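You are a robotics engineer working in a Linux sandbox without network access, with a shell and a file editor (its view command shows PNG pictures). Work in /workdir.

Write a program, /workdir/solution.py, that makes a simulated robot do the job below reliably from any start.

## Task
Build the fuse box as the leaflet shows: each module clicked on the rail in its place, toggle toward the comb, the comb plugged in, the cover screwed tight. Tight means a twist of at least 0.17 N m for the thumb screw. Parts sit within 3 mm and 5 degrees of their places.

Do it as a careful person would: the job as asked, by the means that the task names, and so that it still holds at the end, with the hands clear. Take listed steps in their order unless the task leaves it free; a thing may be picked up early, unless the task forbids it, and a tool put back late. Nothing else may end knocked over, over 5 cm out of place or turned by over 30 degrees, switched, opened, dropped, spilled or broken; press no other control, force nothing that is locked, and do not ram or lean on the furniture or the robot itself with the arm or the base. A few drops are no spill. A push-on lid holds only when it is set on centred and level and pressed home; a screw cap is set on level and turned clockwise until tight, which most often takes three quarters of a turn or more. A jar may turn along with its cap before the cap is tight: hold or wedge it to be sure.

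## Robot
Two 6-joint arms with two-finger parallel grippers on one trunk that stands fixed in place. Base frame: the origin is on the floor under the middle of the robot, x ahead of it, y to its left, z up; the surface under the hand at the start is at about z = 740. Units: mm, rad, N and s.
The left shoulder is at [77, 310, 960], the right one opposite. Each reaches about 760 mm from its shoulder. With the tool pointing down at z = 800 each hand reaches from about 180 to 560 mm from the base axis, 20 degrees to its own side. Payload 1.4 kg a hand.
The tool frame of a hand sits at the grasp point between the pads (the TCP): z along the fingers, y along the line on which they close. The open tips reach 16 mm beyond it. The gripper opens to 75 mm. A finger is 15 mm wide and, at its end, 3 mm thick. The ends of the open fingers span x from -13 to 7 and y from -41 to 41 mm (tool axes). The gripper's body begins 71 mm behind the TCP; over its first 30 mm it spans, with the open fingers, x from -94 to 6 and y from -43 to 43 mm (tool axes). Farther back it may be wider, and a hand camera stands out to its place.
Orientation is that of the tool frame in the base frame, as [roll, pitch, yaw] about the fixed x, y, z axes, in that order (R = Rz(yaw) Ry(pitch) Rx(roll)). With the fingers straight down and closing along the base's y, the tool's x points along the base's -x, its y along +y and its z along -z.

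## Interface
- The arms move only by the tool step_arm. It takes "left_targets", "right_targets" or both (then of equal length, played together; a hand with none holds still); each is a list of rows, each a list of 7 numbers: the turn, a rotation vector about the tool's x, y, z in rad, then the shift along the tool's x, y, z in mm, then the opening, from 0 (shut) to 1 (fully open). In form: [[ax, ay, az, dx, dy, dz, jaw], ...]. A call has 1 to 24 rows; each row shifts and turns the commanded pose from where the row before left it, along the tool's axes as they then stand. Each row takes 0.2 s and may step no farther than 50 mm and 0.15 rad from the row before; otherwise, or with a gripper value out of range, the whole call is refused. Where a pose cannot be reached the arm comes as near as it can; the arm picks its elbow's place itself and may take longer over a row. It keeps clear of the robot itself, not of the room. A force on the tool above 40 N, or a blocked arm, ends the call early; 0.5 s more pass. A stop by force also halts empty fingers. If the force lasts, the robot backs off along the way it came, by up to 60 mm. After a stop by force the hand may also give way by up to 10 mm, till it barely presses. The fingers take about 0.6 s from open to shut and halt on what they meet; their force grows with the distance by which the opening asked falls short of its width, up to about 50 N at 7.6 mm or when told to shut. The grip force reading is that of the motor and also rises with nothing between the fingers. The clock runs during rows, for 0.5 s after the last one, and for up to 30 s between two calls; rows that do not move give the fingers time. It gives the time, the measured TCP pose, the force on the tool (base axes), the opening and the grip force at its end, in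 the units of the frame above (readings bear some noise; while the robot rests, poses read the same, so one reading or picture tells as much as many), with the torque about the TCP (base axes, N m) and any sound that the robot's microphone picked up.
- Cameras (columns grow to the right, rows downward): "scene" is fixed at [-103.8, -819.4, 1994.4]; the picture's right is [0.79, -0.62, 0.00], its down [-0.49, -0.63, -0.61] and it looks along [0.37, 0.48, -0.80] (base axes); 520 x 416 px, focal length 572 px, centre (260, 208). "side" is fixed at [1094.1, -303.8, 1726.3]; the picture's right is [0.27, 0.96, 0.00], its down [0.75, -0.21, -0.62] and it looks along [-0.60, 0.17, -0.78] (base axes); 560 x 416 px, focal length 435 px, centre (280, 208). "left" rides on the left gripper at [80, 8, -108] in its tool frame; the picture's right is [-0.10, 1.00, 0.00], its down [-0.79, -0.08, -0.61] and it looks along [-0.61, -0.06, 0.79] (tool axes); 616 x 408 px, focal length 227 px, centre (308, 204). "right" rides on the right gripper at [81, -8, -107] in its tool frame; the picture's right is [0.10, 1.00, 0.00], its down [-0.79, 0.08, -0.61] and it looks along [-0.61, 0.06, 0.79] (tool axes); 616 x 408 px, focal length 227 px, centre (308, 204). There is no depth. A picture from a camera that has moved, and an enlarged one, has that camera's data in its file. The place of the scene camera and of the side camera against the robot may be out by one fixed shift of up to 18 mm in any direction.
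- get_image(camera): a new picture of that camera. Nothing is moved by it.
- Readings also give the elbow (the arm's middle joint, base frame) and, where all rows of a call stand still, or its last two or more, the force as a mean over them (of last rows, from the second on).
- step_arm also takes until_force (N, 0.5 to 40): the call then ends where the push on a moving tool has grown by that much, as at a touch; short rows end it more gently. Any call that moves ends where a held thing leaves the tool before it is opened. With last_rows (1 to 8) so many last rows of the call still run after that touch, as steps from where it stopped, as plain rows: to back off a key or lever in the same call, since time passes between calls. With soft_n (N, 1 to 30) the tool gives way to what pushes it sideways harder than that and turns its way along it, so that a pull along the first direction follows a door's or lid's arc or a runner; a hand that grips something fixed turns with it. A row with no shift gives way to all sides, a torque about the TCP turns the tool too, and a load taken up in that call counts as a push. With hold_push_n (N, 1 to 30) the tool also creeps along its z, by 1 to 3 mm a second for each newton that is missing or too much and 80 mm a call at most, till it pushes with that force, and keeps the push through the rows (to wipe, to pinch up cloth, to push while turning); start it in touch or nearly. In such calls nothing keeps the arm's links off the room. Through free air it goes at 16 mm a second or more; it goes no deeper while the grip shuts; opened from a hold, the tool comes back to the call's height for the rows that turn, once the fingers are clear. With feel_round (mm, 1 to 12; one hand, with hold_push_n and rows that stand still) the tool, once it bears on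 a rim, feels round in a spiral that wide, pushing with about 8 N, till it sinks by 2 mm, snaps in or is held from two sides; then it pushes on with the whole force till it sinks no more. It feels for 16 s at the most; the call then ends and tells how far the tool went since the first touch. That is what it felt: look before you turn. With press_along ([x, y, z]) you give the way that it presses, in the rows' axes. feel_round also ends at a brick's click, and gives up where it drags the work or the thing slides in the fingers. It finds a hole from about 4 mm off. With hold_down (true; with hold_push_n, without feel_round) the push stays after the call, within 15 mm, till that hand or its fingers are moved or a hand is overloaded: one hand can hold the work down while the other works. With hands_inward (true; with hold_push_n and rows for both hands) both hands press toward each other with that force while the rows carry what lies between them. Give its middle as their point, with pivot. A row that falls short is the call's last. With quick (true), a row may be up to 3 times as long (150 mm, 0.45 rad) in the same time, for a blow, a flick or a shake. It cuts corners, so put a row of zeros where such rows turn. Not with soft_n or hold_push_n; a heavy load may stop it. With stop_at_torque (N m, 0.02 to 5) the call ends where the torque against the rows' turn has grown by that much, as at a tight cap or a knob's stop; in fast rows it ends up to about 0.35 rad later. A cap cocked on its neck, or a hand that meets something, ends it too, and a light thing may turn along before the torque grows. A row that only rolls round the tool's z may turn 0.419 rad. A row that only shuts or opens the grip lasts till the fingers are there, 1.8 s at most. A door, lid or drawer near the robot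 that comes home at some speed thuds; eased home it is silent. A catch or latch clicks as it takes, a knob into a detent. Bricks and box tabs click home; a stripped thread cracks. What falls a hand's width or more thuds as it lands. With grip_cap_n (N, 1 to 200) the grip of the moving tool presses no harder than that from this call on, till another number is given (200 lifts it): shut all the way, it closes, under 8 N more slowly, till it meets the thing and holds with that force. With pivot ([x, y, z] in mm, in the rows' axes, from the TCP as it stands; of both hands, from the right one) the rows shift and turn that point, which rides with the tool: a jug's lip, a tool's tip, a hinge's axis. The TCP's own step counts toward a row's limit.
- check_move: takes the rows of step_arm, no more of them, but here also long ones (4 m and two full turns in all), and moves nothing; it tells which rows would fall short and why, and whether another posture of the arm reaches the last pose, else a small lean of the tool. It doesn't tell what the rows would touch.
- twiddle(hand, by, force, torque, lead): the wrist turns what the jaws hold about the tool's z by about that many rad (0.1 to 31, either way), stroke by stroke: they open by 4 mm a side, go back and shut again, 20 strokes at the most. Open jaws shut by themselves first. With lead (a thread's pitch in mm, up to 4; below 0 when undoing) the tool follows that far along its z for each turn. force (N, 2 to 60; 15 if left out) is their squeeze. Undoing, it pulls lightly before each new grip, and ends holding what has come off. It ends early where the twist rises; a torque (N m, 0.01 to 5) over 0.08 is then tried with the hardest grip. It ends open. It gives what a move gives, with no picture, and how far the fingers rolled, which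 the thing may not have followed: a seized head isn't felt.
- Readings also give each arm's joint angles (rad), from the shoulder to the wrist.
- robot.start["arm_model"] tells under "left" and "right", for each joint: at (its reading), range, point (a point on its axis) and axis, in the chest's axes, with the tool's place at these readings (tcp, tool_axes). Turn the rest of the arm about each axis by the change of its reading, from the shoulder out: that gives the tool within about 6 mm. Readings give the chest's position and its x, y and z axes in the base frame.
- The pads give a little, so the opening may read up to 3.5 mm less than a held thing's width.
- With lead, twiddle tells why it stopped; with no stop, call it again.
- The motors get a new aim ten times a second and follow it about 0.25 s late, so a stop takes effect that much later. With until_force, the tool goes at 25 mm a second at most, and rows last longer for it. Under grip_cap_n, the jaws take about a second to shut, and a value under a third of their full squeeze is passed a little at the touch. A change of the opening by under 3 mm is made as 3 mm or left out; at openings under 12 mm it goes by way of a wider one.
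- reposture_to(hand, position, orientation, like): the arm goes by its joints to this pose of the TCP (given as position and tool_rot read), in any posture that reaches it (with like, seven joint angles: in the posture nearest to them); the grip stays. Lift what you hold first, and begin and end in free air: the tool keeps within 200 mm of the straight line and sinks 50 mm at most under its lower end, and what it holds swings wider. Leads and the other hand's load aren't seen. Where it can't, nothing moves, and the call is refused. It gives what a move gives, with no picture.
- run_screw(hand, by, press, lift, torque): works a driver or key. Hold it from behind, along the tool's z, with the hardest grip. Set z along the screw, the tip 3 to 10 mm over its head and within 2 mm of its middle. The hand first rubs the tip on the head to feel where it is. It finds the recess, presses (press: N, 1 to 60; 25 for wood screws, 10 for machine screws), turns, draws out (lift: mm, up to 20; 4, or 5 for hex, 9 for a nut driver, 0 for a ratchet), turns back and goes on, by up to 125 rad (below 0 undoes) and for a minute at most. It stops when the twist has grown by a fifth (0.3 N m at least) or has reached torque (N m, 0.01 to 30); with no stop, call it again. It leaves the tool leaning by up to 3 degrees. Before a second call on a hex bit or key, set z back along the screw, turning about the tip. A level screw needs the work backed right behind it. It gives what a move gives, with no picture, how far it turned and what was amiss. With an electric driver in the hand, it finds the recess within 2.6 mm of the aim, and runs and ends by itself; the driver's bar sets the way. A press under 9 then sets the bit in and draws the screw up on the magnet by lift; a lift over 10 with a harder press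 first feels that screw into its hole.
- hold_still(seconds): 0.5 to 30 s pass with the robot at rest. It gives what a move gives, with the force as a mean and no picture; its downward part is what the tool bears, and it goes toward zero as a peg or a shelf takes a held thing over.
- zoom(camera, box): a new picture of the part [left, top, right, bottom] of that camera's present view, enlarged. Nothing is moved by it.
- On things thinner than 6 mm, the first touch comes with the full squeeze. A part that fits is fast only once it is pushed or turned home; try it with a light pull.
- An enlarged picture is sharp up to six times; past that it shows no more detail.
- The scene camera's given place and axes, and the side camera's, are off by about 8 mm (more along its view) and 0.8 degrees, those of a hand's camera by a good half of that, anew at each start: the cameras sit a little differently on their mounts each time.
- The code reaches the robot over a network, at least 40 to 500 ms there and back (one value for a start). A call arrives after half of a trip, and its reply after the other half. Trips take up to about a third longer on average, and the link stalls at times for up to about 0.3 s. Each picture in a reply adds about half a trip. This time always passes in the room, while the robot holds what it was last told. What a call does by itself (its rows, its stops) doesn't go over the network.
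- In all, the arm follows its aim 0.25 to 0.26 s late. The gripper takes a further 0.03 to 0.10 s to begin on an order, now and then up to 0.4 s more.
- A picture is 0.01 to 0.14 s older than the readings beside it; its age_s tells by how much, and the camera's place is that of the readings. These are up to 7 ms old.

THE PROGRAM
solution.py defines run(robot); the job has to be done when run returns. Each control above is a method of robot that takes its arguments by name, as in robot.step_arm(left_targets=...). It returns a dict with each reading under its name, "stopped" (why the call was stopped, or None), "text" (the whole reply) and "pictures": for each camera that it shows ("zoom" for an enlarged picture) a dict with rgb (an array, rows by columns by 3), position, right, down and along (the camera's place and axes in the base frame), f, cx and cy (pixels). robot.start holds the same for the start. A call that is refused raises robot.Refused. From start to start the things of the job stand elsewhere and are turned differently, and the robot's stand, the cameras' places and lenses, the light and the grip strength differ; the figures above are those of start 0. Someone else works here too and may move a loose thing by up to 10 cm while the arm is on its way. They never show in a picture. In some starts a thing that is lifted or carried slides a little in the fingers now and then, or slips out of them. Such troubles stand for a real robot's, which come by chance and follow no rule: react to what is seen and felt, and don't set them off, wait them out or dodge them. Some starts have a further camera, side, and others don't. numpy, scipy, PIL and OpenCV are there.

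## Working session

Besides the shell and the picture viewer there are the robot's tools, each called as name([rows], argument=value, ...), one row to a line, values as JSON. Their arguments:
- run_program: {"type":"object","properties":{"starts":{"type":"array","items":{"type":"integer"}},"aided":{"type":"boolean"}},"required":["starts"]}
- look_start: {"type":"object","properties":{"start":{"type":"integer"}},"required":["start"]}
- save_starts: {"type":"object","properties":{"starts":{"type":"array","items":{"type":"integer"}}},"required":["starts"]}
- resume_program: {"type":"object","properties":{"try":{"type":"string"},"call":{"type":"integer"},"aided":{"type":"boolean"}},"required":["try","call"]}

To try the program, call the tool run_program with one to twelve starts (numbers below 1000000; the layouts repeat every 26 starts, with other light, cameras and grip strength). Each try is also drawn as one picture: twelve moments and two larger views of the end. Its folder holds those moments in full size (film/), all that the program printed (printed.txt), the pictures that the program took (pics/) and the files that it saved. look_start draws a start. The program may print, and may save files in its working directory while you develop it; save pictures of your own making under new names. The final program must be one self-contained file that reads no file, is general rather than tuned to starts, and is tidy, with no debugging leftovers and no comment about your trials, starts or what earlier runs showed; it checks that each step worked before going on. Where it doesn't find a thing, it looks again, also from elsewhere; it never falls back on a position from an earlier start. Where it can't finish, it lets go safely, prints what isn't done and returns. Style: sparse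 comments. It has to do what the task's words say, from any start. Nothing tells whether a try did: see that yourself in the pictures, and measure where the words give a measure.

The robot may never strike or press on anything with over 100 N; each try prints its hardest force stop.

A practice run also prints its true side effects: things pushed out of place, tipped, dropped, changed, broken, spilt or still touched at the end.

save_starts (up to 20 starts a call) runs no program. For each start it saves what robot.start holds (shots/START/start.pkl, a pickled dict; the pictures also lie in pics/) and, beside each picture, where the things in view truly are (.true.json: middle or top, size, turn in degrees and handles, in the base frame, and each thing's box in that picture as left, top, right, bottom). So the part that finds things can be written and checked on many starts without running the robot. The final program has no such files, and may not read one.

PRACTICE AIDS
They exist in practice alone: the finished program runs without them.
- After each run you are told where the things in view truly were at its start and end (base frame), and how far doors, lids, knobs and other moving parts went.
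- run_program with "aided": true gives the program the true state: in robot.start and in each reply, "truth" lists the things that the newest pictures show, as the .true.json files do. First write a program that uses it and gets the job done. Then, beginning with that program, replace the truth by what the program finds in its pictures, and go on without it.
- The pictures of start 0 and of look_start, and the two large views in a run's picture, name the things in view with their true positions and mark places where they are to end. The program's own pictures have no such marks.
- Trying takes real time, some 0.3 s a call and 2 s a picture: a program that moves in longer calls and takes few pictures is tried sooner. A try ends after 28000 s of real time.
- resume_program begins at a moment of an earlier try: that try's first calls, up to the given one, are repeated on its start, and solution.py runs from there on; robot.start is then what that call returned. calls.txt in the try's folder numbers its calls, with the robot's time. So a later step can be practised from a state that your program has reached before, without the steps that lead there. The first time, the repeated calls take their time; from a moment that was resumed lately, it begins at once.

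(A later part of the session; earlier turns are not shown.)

```bash
cd /workdir/w; wc -l src/*.py exp/*.py util.py; cat src/a_geom.py src/b_shape.py
```

```text
  172 src/a_geom.py
  136 src/b_shape.py
   80 src/c_models.py
  306 src/d_fit.py
  202 src/e_arm.py
  186 src/f_scene.py
   16 exp/an1.py
   11 exp/an2.py
   15 exp/an3.py
   22 exp/an4.py
    6 exp/an5.py
   13 exp/an6.py
   16 exp/an7.py
    6 exp/an8.py
   55 exp/base.py
   78 exp/dev.py
   34 exp/m_box.py
   17 exp/m_box2.py
   27 exp/m_fing.py
   67 exp/m_parts.py
   16 exp/maps.py
  102 exp/viz.py
   42 util.py
 1625 total
import copy
import itertools
import math

import cv2
import numpy as np
from scipy.spatial import ConvexHull
from scipy.spatial.transform import Rotation

TABLE = 740.0
X, Y, Z = np.eye(3)
DEG = math.pi / 180


# ---------------------------------------------------------------- rigid poses

def unit(v):
    v = np.asarray(v, float)
    return v / max(np.linalg.norm(v), 1e-12)


def rot(vector):
    return cv2.Rodrigues(np.asarray(vector, float))[0]


def rotvec(R):
    return Rotation.from_matrix(R[:3, :3]).as_rotvec()


def pose(p=(0, 0, 0), R=None):
    T = np.eye(4)
    T[:3, 3] = p
    if R is not None:
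        T[:3, :3] = R
    return T


def inv(T):
    return pose(-T[:3, :3].T @ T[:3, 3], T[:3, :3].T)


def apply(T, points):
    return np.asarray(points, float) @ T[:3, :3].T + T[:3, 3]


def shift(x=0.0, y=0.0, z=0.0):
    return pose((x, y, z))


def turn(vector, about=(0, 0, 0)):
    R = rot(vector)
    about = np.asarray(about, float)
    return pose(about - R @ about, R)


def gap(A, B):
    """Distance and angle between two poses."""
    cos = (np.sum(A[:3, :3] * B[:3, :3]) - 1) / 2
    return float(np.linalg.norm(A[:3, 3] - B[:3, 3])), math.acos(min(1.0, max(-1.0, cos)))


def blend(A, B, t):
    R = rot(t * rotvec(B[:3, :3] @ A[:3, :3].T)) @ A[:3, :3]
    return pose((1 - t) * A[:3, 3] + t * B[:3, 3], R)


def angle_between(a, b):
    return math.acos(min(1.0, max(-1.0, float(unit(a) @ unit(b)))))


def swing(a, b):
    """The smallest rotation that takes direction a to direction b."""
    axis = np.cross(a, b)
    if np.linalg.norm(axis) < 1e-9:
        axis = np.cross(a, X if abs(a[0]) < 0.9 else Y)
    return rot(unit(axis) * angle_between(a, b))


def wrap(a):
    return (a + math.pi) % (2 * math.pi) - math.pi


def heading(v):
    return math.atan2(v[1], v[0])


def tool_pose(p, along, closing):
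    z = unit(along)
    y = unit(closing - z * (z @ closing))
    return pose(p, np.column_stack([np.cross(y, z), y, z]))


# ---------------------------------------------------------------- kinematics

class Kinematics:
    """Closed-form model of one arm. Angles are counted from the posture with
    the upper arm upright, the forearm ahead and the tool pointing down."""

    REST = np.array([0, 0, 1, 1, 1, 0]) * math.pi / 2
    AXES = np.array([Z, Y, Y, Y, X, Z])
    DOWN = np.diag([-1.0, 1.0, -1.0])
    REAL = [0, 1, 3, 4, 5, 6]

    def __init__(self, model, chest):
        T = np.eye(4)
        points, axes = [], []
        for k, j in enumerate(self.REAL):
            axis, point = unit(model["axis"][j]), np.array(model["point"][j])
            points.append(apply(T, point) + chest)
            axes.append(T[:3, :3] @ axis)
            T = T @ turn(axis * (self.REST[k] - model["at"][j]), point)
        self.points = np.array(points)
        self.sign = np.sign(np.sum(np.array(axes) * self.AXES, axis=1))
        self.tcp = apply(T, model["tcp"]) + chest
        ends = (np.array(model["range"])[self.REAL] - self.REST[:, None]) * self.sign[:, None]
        self.low, self.high = ends.min(axis=1), ends.max(axis=1)
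        p = self.points
        self.wrist = np.array([p[5, 0], p[5, 1], p[4, 2]])
        self.upper = p[2, 2] - p[1, 2]
        self.fore = math.hypot(p[3, 0] - p[2, 0], p[3, 2] - p[2, 2])
        self.bend = math.atan2(p[3, 0] - p[2, 0], p[3, 2] - p[2, 2])

    def angles(self, readings):
        return (np.array(readings)[self.REAL] - self.REST) * self.sign

    def readings(self, q):
        return np.insert(q * self.sign + self.REST, 2, 0.0).tolist()

    def chain(self, q):
        """Joint places, joint axes and the tool pose."""
        R, p = np.eye(3), np.zeros(3)
        points, axes = np.empty((6, 3)), np.empty((6, 3))
        for k in range(6):
            points[k], axes[k] = R @ self.points[k] + p, R @ self.AXES[k]
            R = R @ rot(self.AXES[k] * q[k])
            p = points[k] - R @ self.points[k]
        return points, axes, pose(R @ self.tcp + p, R @ self.DOWN)

    def forward(self, q):
        return self.chain(q)[2]

    def jacobian(self, q):
        points, axes, T = self.chain(q)
        return np.vstack([np.cross(axes, T[:3, 3] - points).T, axes.T])

    def clamp(self, q):
        """Joint angles kept inside their ranges and short of the stretched elbow."""
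        q = np.clip(q, self.low + 0.004, self.high - 0.004)
        q[2] = max(q[2], 0.14 - self.bend)
        return q

    def inverse(self, T):
        """Joint angles for a tool pose, and how far they are inside the arm's limits."""
        R = T[:3, :3] @ self.DOWN
        w = T[:3, 3] + R @ (self.wrist - self.tcp)
        base = self.points[0]
        yaw = math.atan2(w[1] - base[1], w[0] - base[0])
        c, s = math.cos(yaw), math.sin(yaw)
        M = np.array([[c, s, 0], [-s, c, 0], [0, 0, 1]]) @ R
        lean = math.asin(min(1.0, max(-1.0, -M[1, 2])))
        pitch = math.atan2(M[0, 2], M[2, 2])
        roll = math.atan2(M[1, 0], M[1, 1])
        drop = self.points[3, 2] - self.wrist[2]
        r = math.hypot(w[0] - base[0], w[1] - base[1]) + drop * math.sin(pitch) - (self.points[1, 0] - base[0])
        h = w[2] + drop * math.cos(pitch) - self.points[1, 2]
        d = math.hypot(r, h)
        spare = (self.upper + self.fore - d) / 120
        cos = (d * d - self.upper ** 2 - self.fore ** 2) / (2 * self.upper * self.fore)
        elbow = math.acos(min(1.0, max(-1.0, cos)))
        shoulder = math.atan2(r, h) - math.atan2(self.fore * math.sin(elbow), self.upper + self.fore * math.cos(elbow))
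        q = np.array([yaw, shoulder, elbow - self.bend, wrap(pitch - shoulder - elbow + self.bend), lean, roll])
        return q, min(spare, (q - self.low).min(), (self.high - q).min())
from a_geom import *

# ---------------------------------------------------------------- solid models

# Paint: chroma (red-green, yellow-blue), the share of it left in glare, and the range of brightness.
PAINTS = {
    "white": (0.0, 0.0, 0.0, 45, 999),
    "black": (0.0, -0.04, 0.0, 0, 135),
    "steel": (0.0, 0.0, 0.0, 0, 999),
    "wood": (0.10, 0.27, 0.5, 25, 999),
    "blue": (-0.23, -0.52, 0.3, 30, 999),
    "green": (-0.56, 0.27, 0.3, 30, 999),
    "red": (0.72, 0.36, 0.5, 40, 999),
    "orange": (0.40, 0.53, 0.65, 40, 999),
    "yellow": (0.13, 0.68, 0.5, 40, 999),
    "copper": (0.46, 0.46, 0.6, 25, 999),
    "any": (0.0, 0.0, 0.0, 0, 999),
}
PAINT = {name: k for k, name in enumerate(PAINTS)}
PAINT_TABLE = np.array(list(PAINTS.values()), np.float32)
ANY = PAINT["any"]


def chroma(rgb):
    r, g, b = rgb[..., 0], rgb[..., 1], rgb[..., 2]
    top = np.maximum(np.maximum(r, g), b)
    return (r - g) / (top + 20), ((r + g) / 2 - b) / (top + 20), top


def likeness(rgb, paint):
    """How well colours agree with paints, from 0 to 1."""
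    u, v, top = chroma(rgb)
    pu, pv, least, low, high = np.moveaxis(PAINT_TABLE[paint], -1, 0)
    share = np.clip((u * pu + v * pv) / (pu * pu + pv * pv + 1e-6), least, 1.25)
    off = ((u - share * pu) ** 2 + (v - share * pv) ** 2) / 0.11 ** 2
    off = off + (np.maximum(np.maximum(low - top, top - high), 0) / 30) ** 2
    return np.where(paint == ANY, 1.0, 1 / (1 + off * off))


class Solid:
    """A convex piece. Flat marks are seen but not bumped into; plain pieces show no edges."""

    def __init__(self, corners, paint, flat=False, plain=False):
        self.corners = np.array(corners, float)
        self.paint, self.flat, self.plain = PAINT[paint], flat, plain
        hull = ConvexHull(self.corners)
        faces = hull.equations
        self.planes = faces[np.sort(np.unique(np.round(faces, 4) + 0.0, axis=0, return_index=True)[1])]
        self.edges = []
        for i, others in enumerate(hull.neighbors):
            for k, j in enumerate(others):
                if i < j and faces[i, :3] @ faces[j, :3] < 0.99999 and not plain:
                    a, b = self.corners[np.delete(hull.simplices[i], k)]
                    self.edges.append((a, b, faces[i, :3], faces[j, :3]))


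def block(x, y, z, paint, **kind):
    x, y, z = (np.array([-v, v]) if np.isscalar(v) else v for v in (x, y, z))
    return Solid(list(itertools.product(x, y, z)), paint, **kind)


def drum(a, b, radius, paint, **kind):
    a, b = np.array(a, float), np.array(b, float)
    sides = 12 if radius < 6 else 20
    t = np.arange(sides) * 2 * math.pi / sides
    ring = np.column_stack([np.cos(t), np.sin(t), 0 * t]) * radius * 3 / (2 + math.cos(math.pi / sides))
    ring = ring @ swing(Z, unit(b - a)).T
    return Solid(np.vstack([a + ring, b + ring]), paint, **kind)


def spot(p, normal, radius, paint):
    return drum(np.array(p) - 0.6 * normal, np.array(p) + 0.04 * normal, radius, paint, flat=True)


def label(x, y, z, paint):
    return block(x, y, (z - 0.6, z + 0.04), paint, flat=True)


def frame(x, y, inner_x, inner_y, z, paint):
    return [block(x, (y[0], inner_y[0]), z, paint), block(x, (inner_y[1], y[1]), z, paint),
            block((x[0], inner_x[0]), inner_y, z, paint), block((inner_x[1], x[1]), inner_y, z, paint)]


def span(middle, width):
    return middle - width / 2, middle + width / 2


class Shape:
    """A union of convex solids."""

    def __init__(self, solids):
        self.solids = solids
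        self.planes = np.vstack([s.planes for s in solids])
        counts = [len(s.planes) for s in solids]
        self.first = np.cumsum([0] + counts[:-1])
        self.owner = np.repeat(np.arange(len(solids)), counts)
        self.paints = np.array([s.paint for s in solids])
        self.edges = np.array([e for s in solids for e in s.edges]).reshape(-1, 4, 3)
        self.corners = np.vstack([s.corners for s in solids if not s.flat])
        self.low, self.high = self.corners.min(axis=0), self.corners.max(axis=0)
        self.middle = (self.low + self.high) / 2
        self.radius = float(np.linalg.norm(self.corners - self.middle, axis=1).max())
        self.bulk = Shape([s for s in solids if not s.flat]) if any(s.flat for s in solids) else self
        self._skin = None

    def cast(self, eye, rays, swell=0.0, faces=False):
        """Inverse depth of the first hit of each ray (0 for none), with its paint and normal if asked."""
        away = swell - self.planes[:, 3] - self.planes[:, :3] @ eye
        away[np.abs(away) < 1e-3] = 1e-3
        w = (self.planes[:, :3] / away[:, None]).astype(np.float32) @ rays.T.astype(np.float32)
        back = (away > 0)[:, None]
        entries = np.where(back, np.float32(1e6), w)
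        near = np.minimum.reduceat(entries, self.first, axis=0)
        far = np.maximum.reduceat(np.where(back, w, np.float32(0)), self.first, axis=0)
        near = np.where(near > np.maximum(far, 0), near, 0)
        solid = near.argmax(axis=0)
        depth = near[solid, np.arange(len(rays))]
        if not faces:
            return depth
        plane = ((entries == depth) & (self.owner[:, None] == solid)).argmax(axis=0)
        return depth, np.where(depth > 0, self.paints[solid], -1), self.planes[plane, :3]

    def distance(self, points):
        """A lower bound of the signed distance of points from the shape."""
        bulk = self.bulk
        d = bulk.planes[:, :3].astype(np.float32) @ points.T.astype(np.float32) + bulk.planes[:, 3:].astype(np.float32)
        return np.maximum.reduceat(d, bulk.first, axis=0).min(axis=0)

    @property
    def skin(self):
        """Points along all edges."""
        if self._skin is None:
            step = max(5.0, self.radius / 14)
            points = np.vstack([np.linspace(a, b, int(np.linalg.norm(b - a) / step) + 2) for a, b, _, _ in self.bulk.edges])
            self._skin = points[np.unique(np.round(points / 2.5), axis=0, return_index=True)[1]]
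        return self._skin
```

```bash
cd /workdir/w; cat src/c_models.py src/d_fit.py
```

```text
from b_shape import *

# ---------------------------------------------------------------- the things of the job
# Each is modelled as it sits in the finished box: x along the rail, y toward the bars, z up.

FLOOR, RAIL_Y, RAIL_TOP, PITCH = 21.0, -12.0, 28.5, 18.0
WALL_TOP, POST_X, POST_TOP = 43.0, 110.0, 89.0
SOCKET_X, SOCKET_Y, SOCKET_TOP = 46.0, 58.0, 29.5
SHOULDER, NOSE, PIN_Y = 50.0, 72.0, -32.0
COVER_TOP, RIB_TOP, RIBS_Y = 54.5, 71.5, (-51.2, 27.2)
RATINGS = ("orange", "blue", "blue", "yellow", "yellow", "red")


def box_shape():
    s = [block(150, 105, (0, 17.5), "wood"), block(127, 82, (17.5, FLOOR), "white", plain=True),
         block(85, span(RAIL_Y, 35), (FLOOR, RAIL_TOP), "steel")]
    s += frame((-130, 130), (-85, 85), (-127, 127), (-82, 82), (17.5, WALL_TOP), "white")
    for e in (-1, 1):
        s += [drum((e * POST_X, 0, FLOOR), (e * POST_X, 0, POST_TOP), 8.1, "white"),
              spot((e * POST_X, 0, POST_TOP), Z, 2.7, "black"),
              block(span(e * 76.4, 7.5), span(RAIL_Y, 30), (RAIL_TOP, 42.7), "black"),
              block(span(e * SOCKET_X, 70.8), span(SOCKET_Y, 12.8), (FLOOR - 0.5, FLOOR + 0.1), "any", flat=True, plain=True)]
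        s += frame(span(e * SOCKET_X, 77), span(SOCKET_Y, 19), span(e * SOCKET_X, 70.8), span(SOCKET_Y, 12.8),
                   (FLOOR, SOCKET_TOP), "white")
    s += [label(span((k - 1.5) * PITCH, 17), span(38.2, 15), FLOOR, c) for k, c in enumerate(RATINGS)]
    return Shape(s)


def module_shape(width, colour):
    w, hole = width / 2, (width - 17.5) / 2
    return Shape([block(w, 41, (7.4, SHOULDER), "white"), block(w, (-41, -17.9), (0, 7.4), "white"),
                  block(w, (17.9, 41), (0, 7.4), "white"), block(w - 0.2, 22.4, (SHOULDER, NOSE), colour),
                  block(w - 3.4, (-14.2, -7.5), (NOSE, 79.2), "black"), label(w - 1.8, (-17, 1), NOSE, "black"),
                  spot((hole, PIN_Y, SHOULDER), Z, 3.1, "black"), spot((hole, -PIN_Y, SHOULDER), Z, 3.0, "steel")])


def bar_shape(colour):
    s = [block(35, 5.95, (0, 28), colour)]
    for x in (np.arange(6) - 2.5) * 11.1:
        s += [spot((x, 0, 28), Z, 3.0, "any")] + [spot((x, e * 5.95, 18.6), e * Y, 2.5, "black") for e in (-1, 1)]
    return Shape(s)


def comb_shape():
    pins = [drum((k * PITCH, 0, 0), (k * PITCH, 0, 7.5), 2.1, "copper") for k in range(-3, 4)]
    return Shape([block(60.5, 8.8, (7.5, 10), "copper"), block(60.5, 3, (10, 23.5), "black")] + pins)


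def cover_shape():
    s = frame((-134, 134), (-89, 89), (-131, 131), (-86, 86), (0, COVER_TOP), "white")
    s += frame((-131, 131), (-86, 86), (-72.9, 72.9), span(RAIL_Y, 46.6), (COVER_TOP - 3, COVER_TOP), "white")
    s += [block(72.5, span(y, 6.2), (COVER_TOP, RIB_TOP - 0.5), "white") for y in RIBS_Y]
    s += [spot((e * POST_X, 0, COVER_TOP), Z, 3.2, "black") for e in (-1, 1)]
    sign = [(-100, 47.5), (-70, 47.5), (-85, 73.3)]
    s.append(Solid([(x, y, COVER_TOP + z) for x, y in sign for z in (-0.6, 0.04)], "yellow", flat=True))
    return Shape(s)


BOX, COMB, COVER = box_shape(), comb_shape(), cover_shape()
MODULE = module_shape(35.4, "white")
BREAKERS = {colour: module_shape(17.5, colour) for colour in RATINGS}
BARS = {colour: bar_shape(colour) for colour in ("blue", "green")}
SCREW = Shape([drum((0, 0, 18), (0, 0, 29.8), 12.2, "black"), drum((0, 0, 0), (0, 0, 18), 2.2, "steel")])


FINGER_LEVELS = ((16, 4.5, -3, 0.4, 2.6), (14, 6.5, -5.2, 0, 2.9), (-13.3, 6.9, -30.3, 0.7, 7.5),
                 (-45, 6.6, -60, 2.9, 21), (-63, 7, -93, 3, 23))
FINGERS = {}


def fingers(width):
    """Both fingers at an opening, in the tool frame."""
    half = round(width * 2) / 4
    if half not in FINGERS:
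        rings = [[(x, y + half, z) for x in (front, back) for y in (inner, outer)] for z, front, back, inner, outer in FINGER_LEVELS]
        FINGERS[half] = Shape([Solid(np.array(a + b) * [1, e, 1], "black") for a, b in zip(rings, rings[1:]) for e in (-1, 1)])
    return FINGERS[half]


PALM = Shape([block((-94, 9), 52, (-84, -58), "black"), drum((-44, 0, -84), (-44, 0, -200), 34, "black")])
from b_shape import *

# ---------------------------------------------------------------- pictures and model fitting

class Guess:
    """A pose under estimation, with its prior. Without a spread it is held fixed."""

    def __init__(self, T, mm=None, deg=None, about=(0, 0, 0)):
        self.T, self.prior, self.about = T.copy(), T.copy(), np.array(about, float)
        self.weight = None
        if mm is not None:
            spread = np.concatenate([np.broadcast_to(mm, 3), np.broadcast_to(deg, 3) * DEG])
            self.weight = np.diag(1 / spread ** 2)

    def centre(self):
        return apply(self.T, self.about)

    def offset(self):
        return np.concatenate([self.centre() - apply(self.prior, self.about), rotvec(self.T[:3, :3] @ self.prior[:3, :3].T)])

    def nudge(self, d):
        self.T = shift(*d[:3]) @ turn(d[3:], self.centre()) @ self.T


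def camera_pose(picture):
    R = np.column_stack([picture["right"], picture["down"], picture["along"]]).astype(float)
    u, _, vt = np.linalg.svd(R)
    return pose(picture["position"], u @ vt)


class View:
    """A picture with the estimate of the pose that it was taken from."""

    def __init__(self, picture, eye, gains=1.0):
        self.f, self.c = float(picture["f"]), np.array([picture["cx"], picture["cy"]]) - 0.5
        self.rgb, self.gains = np.asarray(picture["rgb"]), np.float32(gains)
        self.size = np.array(self.rgb.shape[1::-1])
        self.eye = eye
        self.riders = []
        self._levels, self._finders = [], {}

    def finder(self, k):
        if k not in self._finders:
            self._finders[k] = Finder(self, k)
        return self._finders[k]

    def level(self, k):
        if not self._levels:
            raw = self.rgb.astype(np.float32)
            glare = np.clip((raw.min(axis=2, keepdims=True) - 215) / 30, 0, 1)
            self._levels.append(cv2.GaussianBlur(raw * (self.gains + glare * (1 - self.gains)), (0, 0), 0.6))
        while len(self._levels) <= k:
            self._levels.append(cv2.pyrDown(self._levels[-1]))
        return self._levels[k]

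    def sample(self, uv, k=0):
        flat = (uv / 2 ** k).reshape(len(uv), -1, 2).astype(np.float32)
        out = cv2.remap(self.level(k), flat, None, cv2.INTER_LINEAR, borderMode=cv2.BORDER_REPLICATE)
        return out.reshape(*uv.shape[:-1], 3)

    def pixels(self, local):
        return local[..., :2] / np.maximum(local[..., 2:], 1e-3) * self.f + self.c

    def project(self, points):
        return self.pixels(apply(inv(self.eye.T), points))

    def rays(self, uv):
        uv = np.asarray(uv, float)
        return np.concatenate([(uv - self.c) / self.f, np.ones((*uv.shape[:-1], 1))], axis=-1)

    def on_level(self, uv, height):
        d = self.rays(uv) @ self.eye.T[:3, :3].T
        return self.eye.T[:3, 3] + d * (height - self.eye.T[2, 3]) / np.minimum(d[..., 2:], -1e-3)

    def scale(self, point):
        """Pixels per mm at a point."""
        return self.f / max(apply(inv(self.eye.T), point)[2], 40.0)

    def inside(self, uv, border=3):
        return np.all((uv > border) & (uv < self.size - 1 - border), axis=-1)

    def hidden(self, local, others):
        """Which points (camera frame) lie behind other shapes."""
        out = np.zeros(len(local), bool)
        if not len(local):
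            return out
        C = inv(self.eye.T)
        directions = local / np.linalg.norm(local, axis=1, keepdims=True)
        for shape, T, swell in self.riders + [(s, C @ T, w) for s, T, w in others]:
            middle = apply(T, shape.middle)
            reach, radius = np.linalg.norm(middle), shape.radius + 2 * swell
            near = ~out
            if reach > radius:
                near &= directions @ middle > math.sqrt(reach ** 2 - radius ** 2)
            if near.any():
                back = inv(T)
                out[near] = shape.bulk.cast(back[:3, 3], local[near] @ back[:3, :3].T, swell) > 1
        return out


class Outline:
    """The points of a shape's edges that a view should show, with the paints on both sides."""

    def __init__(self, view, shape, T, others=(), k=0, most=260):
        M = inv(view.eye.T) @ T
        back = inv(M)
        eye = back[:3, 3]
        a, b, n1, n2 = np.moveaxis(shape.edges, 1, 0)
        front1, front2 = np.sum((eye - a) * n1, axis=1) > 0, np.sum((eye - a) * n2, axis=1) > 0
        smooth = np.sum(n1 * n2, axis=1) > 0.8
        index = np.flatnonzero(np.where(smooth, front1 ^ front2, front1 | front2))
        a, b = a[index], b[index]
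        depth = np.maximum(apply(M, (a + b) / 2)[:, 2], 90)
        length = np.linalg.norm((b - a) @ M[:2, :3].T, axis=1) * view.f / depth
        ends = np.cumsum(length)
        at = np.arange(0.5, ends[-1], max(3.0 * 2 ** k, ends[-1] / (2.2 * most)))
        which = np.searchsorted(ends, at)
        share = 1 - (ends[which] - at) / length[which]
        points = a[which] + share[:, None] * (b - a)[which]
        local = apply(M, points)
        keep = np.flatnonzero((local[:, 2] > 30) & view.inside(view.pixels(local)))
        self.wanted = 0
        if len(keep):
            keep = keep[shape.cast(eye, points[keep] - eye) < 1 + 0.35 / local[keep, 2]]
            self.wanted = len(keep)
            keep = keep[~view.hidden(local[keep], others)]
        self.count = 0
        if not len(keep):
            return
        uv = view.pixels(local[keep])
        along = view.pixels(local[keep] + 1e-3 * (b - a)[which[keep]] @ M[:3, :3].T) - uv
        normal = along[:, ::-1] * [1, -1] / (np.linalg.norm(along, axis=1, keepdims=True) + 1e-12)
        side = 2.0 * 2 ** k * normal
        _, paint, faces = shape.cast(eye, view.rays(np.vstack([uv - side, uv + side])) @ back[:3, :3].T, faces=True)
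        paint, faces = paint.reshape(2, -1), faces.reshape(2, -1, 3)
        same = paint[0] == paint[1]
        good = ~same | ((np.sum(faces[0] * faces[1], axis=1) < 0.75) & (paint[0] >= 0))
        self.shown = len(keep) / self.wanted
        keep = keep[good]
        self.count = len(keep)
        self.points, self.uv, self.normal, self.paint = points[keep], uv[good], normal[good], paint[:, good]
        self.edge, self.share = index[which[keep]], share[keep]
        lit = (faces[1] - faces[0])[good] @ T[2, :3]
        self.lighter = np.where(same[good] & (np.abs(lit) > 0.6), np.sign(lit), 0)
        black = (self.paint == PAINT["black"]).astype(int)
        self.lighter = np.where(same[good], self.lighter, black[0] - black[1])

    def measure(self, view, k, reach):
        """Edges found along each normal: their offsets in pixels and how well each fits."""
        step = 2 ** k
        s = np.arange(-reach - 2, reach + 3) * step
        line = self.uv[:, None] + s[None, :, None] * self.normal[:, None]
        along = 1.3 * step * (self.normal[:, ::-1] * [1, -1])[:, None]
        before, on, after = view.sample(line - along, k), view.sample(line, k), view.sample(line + along, k)
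        colour = (before + on + after) / 3
        rise = colour[:, 2:] - colour[:, :-2]
        noise = 5 + 0.045 * colour[:, 1:-1].mean(axis=2)
        across = np.sqrt(np.mean(rise ** 2, axis=2) + 2 * np.var(rise, axis=2))
        lengthwise = np.sqrt(np.mean((after - before)[:, 2:-2] ** 2, axis=2))
        left, mid, right = across[:, :-2], across[:, 1:-1], across[:, 2:]
        self.offsets = s[2:-2] + step * np.clip(0.5 * (left - right) / np.minimum(left - 2 * mid + right, -1e-3), -0.5, 0.5)
        fit = ((mid >= left) & (mid > right)) * mid ** 2 / (mid ** 2 + noise[:, 1:-1] ** 2 + 2 * lengthwise ** 2)
        fit *= np.where(rise[:, 1:-1].sum(axis=2) * self.lighter[:, None] < 0, 0.35, 1.0)
        sides = colour[:, :-4], colour[:, 4:]
        for own, other in ((0, 1), (1, 0)):
            paint = np.where(self.paint[own] < 0, ANY, self.paint[own])[:, None]
            fit *= 0.2 + 0.8 * likeness(sides[own], paint)
            tinted = (self.paint[other] != self.paint[own])[:, None] & (PAINT_TABLE[paint, 2] > 0)
            fit *= np.where(tinted, 1 - 0.5 * likeness(sides[other], paint), 1.0)
        self.fits = fit * view.inside(line[:, 2:-2], 1)

    def score(self, width=1.2):
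        return float(np.max(self.fits * np.exp(-0.5 * (self.offsets / width) ** 2), axis=1).mean())


def edge_slopes(view, outline, world):
    """Change of each edge offset (pixels) with a shift of its point in the base frame."""
    local = apply(inv(view.eye.T), world)
    n = outline.normal
    slope = np.column_stack([n, -np.sum(n * local[:, :2], axis=1) / local[:, 2]]) * view.f / local[:, 2:]
    return slope @ view.eye.T[:3, :3].T


def fit(sights, mm, least=0.0):
    """Adjusts the poses of shapes and cameras so that model edges meet picture edges.

    sights: (view, shape, guess, shapes in the way); mm: how far off the edges may be at first."""
    free = list({id(g): g for view, _, guess, _ in sights for g in (guess, view.eye) if g.weight is not None}.values())
    column = {id(g): slice(6 * i, 6 * i + 6) for i, g in enumerate(free)}
    scales = [view.scale(apply(guess.T, shape.middle)) for view, shape, guess, _ in sights]
    information = np.zeros((6 * len(free),) * 2)
    while True:
        last = mm * max(scales) < 3.5 or mm <= least
        terms = []
        for (view, shape, guess, others), scale in zip(sights, scales):
            pixels = max(mm * scale, 2.0)
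            k = int(np.clip(math.ceil(math.log2(pixels / 9)), 0, 2))
            outline = Outline(view, shape, guess.T, others, k)
            if outline.count < 4:
                continue
            outline.measure(view, k, min(14, math.ceil(pixels / 2 ** k) + 1))
            world = apply(guess.T, outline.points)
            slope = edge_slopes(view, outline, world)
            J = np.zeros((outline.count, 6 * len(free)))
            for g, sign in ((guess, 1), (view.eye, -1)):
                if g.weight is not None:
                    J[:, column[id(g)]] = sign * np.hstack([slope, np.cross(world - g.centre(), slope)])
            terms.append((outline, J, pixels, 2 ** k))
        prior, pull = np.zeros_like(information), np.zeros(6 * len(free))
        for g in free:
            prior[column[id(g)], column[id(g)]] = g.weight
            pull[column[id(g)]] = -g.weight @ g.offset()
        d = np.zeros(6 * len(free))
        for share in (0.6, 0.6, 0.45, 0.45, 0.33, 0.33, 0.25, 0.25):
            information, target = prior.copy(), pull.copy()
            for outline, J, pixels, step in terms:
                width = max(share * pixels, 0.6 * step)
                w = outline.fits * np.exp(-0.5 * ((outline.offsets - (J @ d)[:, None]) / width) ** 2)
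                total = w.sum(axis=1) + 1e-9
                weight = total / (total + 0.2) / (2 * width + 0.3) ** 2
                information += J.T @ (J * weight[:, None])
                target += J.T @ (weight * (w * outline.offsets).sum(axis=1) / total)
            d = np.linalg.solve(information, target)
        for g in free:
            g.nudge(d[column[id(g)]])
        if last:
            break
        mm *= 0.45
    if free:
        covariance = np.linalg.inv(information)
        for g in free:
            g.covariance = covariance[column[id(g)], column[id(g)]]


def agreement(view, shape, T, others=()):
    """How well a view shows a shape at a pose (0 to 1), and on how many edge points that rests."""
    outline = Outline(view, shape, T, others)
    if outline.count < 6:
        return 0.0, 0
    outline.measure(view, 0, 3)
    return outline.score(max(1.1, 0.35 * view.scale(apply(T, shape.middle)))), outline.count


class Finder:
    """Slides shapes over a picture, to find poses that are too far off for fitting."""

    BINS = 8

    def __init__(self, view, k):
        self.view, self.k, self.image = view, k, view.level(k)
        gx, gy = cv2.Sobel(self.image, -1, 1, 0, scale=0.25), cv2.Sobel(self.image, -1, 0, 1, scale=0.25)
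        xx, yy, xy = (gx * gx).mean(axis=2), (gy * gy).mean(axis=2), (gx * gy).mean(axis=2)
        power = xx + yy + (8 + 0.06 * self.image.mean(axis=2)) ** 2
        self.edges = []
        for a in np.arange(self.BINS) * math.pi / self.BINS:
            c, s = math.cos(a), math.sin(a)
            response = ((c * c * xx + s * s * yy + 2 * c * s * xy) / power) ** 3
            self.edges.append(cv2.GaussianBlur(response.astype(np.float32), (0, 0), 0.9))
        self.paints = {}

    def paint_map(self, paint):
        if paint not in self.paints:
            self.paints[paint] = likeness(self.image, np.array(paint)).astype(np.float32)
        return self.paints[paint]

    @staticmethod
    def gather(image, uv, reach, blank):
        """Sum of an image over points, for every shift within reach."""
        low, high = uv.min(axis=0) - reach, uv.max(axis=0) + reach + 1
        M = np.float32([[1, 0, -low[0]], [0, 1, -low[1]]])
        part = cv2.warpAffine(image, M, tuple(int(v) for v in high - low), flags=cv2.INTER_NEAREST, borderValue=blank)
        windows = np.lib.stride_tricks.sliding_window_view(part, (2 * reach + 1,) * 2)
        at = uv - low - reach
        return windows[at[:, 1], at[:, 0]].sum(axis=0)

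    def slide(self, shape, T, mm, others=()):
        """The best score and the shift in pixels that gives it."""
        view, step = self.view, 2 ** self.k
        outline = Outline(view, shape, T, others, self.k, most=130)
        if outline.count < 8:
            return 0.0, np.zeros(2)
        reach = int(min(60, mm * view.scale(apply(T, shape.middle)) / step + 1))
        uv = outline.uv / step
        bins = np.round(np.arctan2(outline.normal[:, 1], outline.normal[:, 0]) / math.pi * self.BINS).astype(int) % self.BINS
        cells = np.round(uv).astype(int)
        edges = sum(self.gather(self.edges[b], cells[bins == b], reach, 0.15) for b in np.unique(bins)) / outline.count
        paints = outline.paint.ravel()
        sides = np.round(np.vstack([uv - 2 * outline.normal, uv + 2 * outline.normal])).astype(int)
        opposite = outline.paint[::-1].ravel()
        colour, total = 0.0, 1e-9
        for paint in np.unique(paints[(paints >= 0) & (paints != ANY)]):
            own, beside = paints == paint, (opposite == paint) & (paints < 0)
            weight = math.sqrt(own.sum())
            agree = self.gather(self.paint_map(paint), sides[own], reach, 0.3) / own.sum()
            if beside.any():
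                agree = agree - 0.5 * self.gather(self.paint_map(paint), sides[beside], reach, 0.3) / own.sum()
            colour, total = colour + weight * agree, total + weight
        score = edges * (0.25 + np.maximum(colour / total, 0))
        row, col = np.unravel_index(score.argmax(), score.shape)
        return float(score[row, col]), (np.array([col, row]) - reach) * float(step)


def slid(view, shape, T, pixels):
    """The pose moved on its level so that its picture shifts by so many pixels."""
    middle = apply(T, shape.middle)
    return shift(*(view.on_level(view.project(middle) + pixels, middle[2]) - middle)) @ T
```

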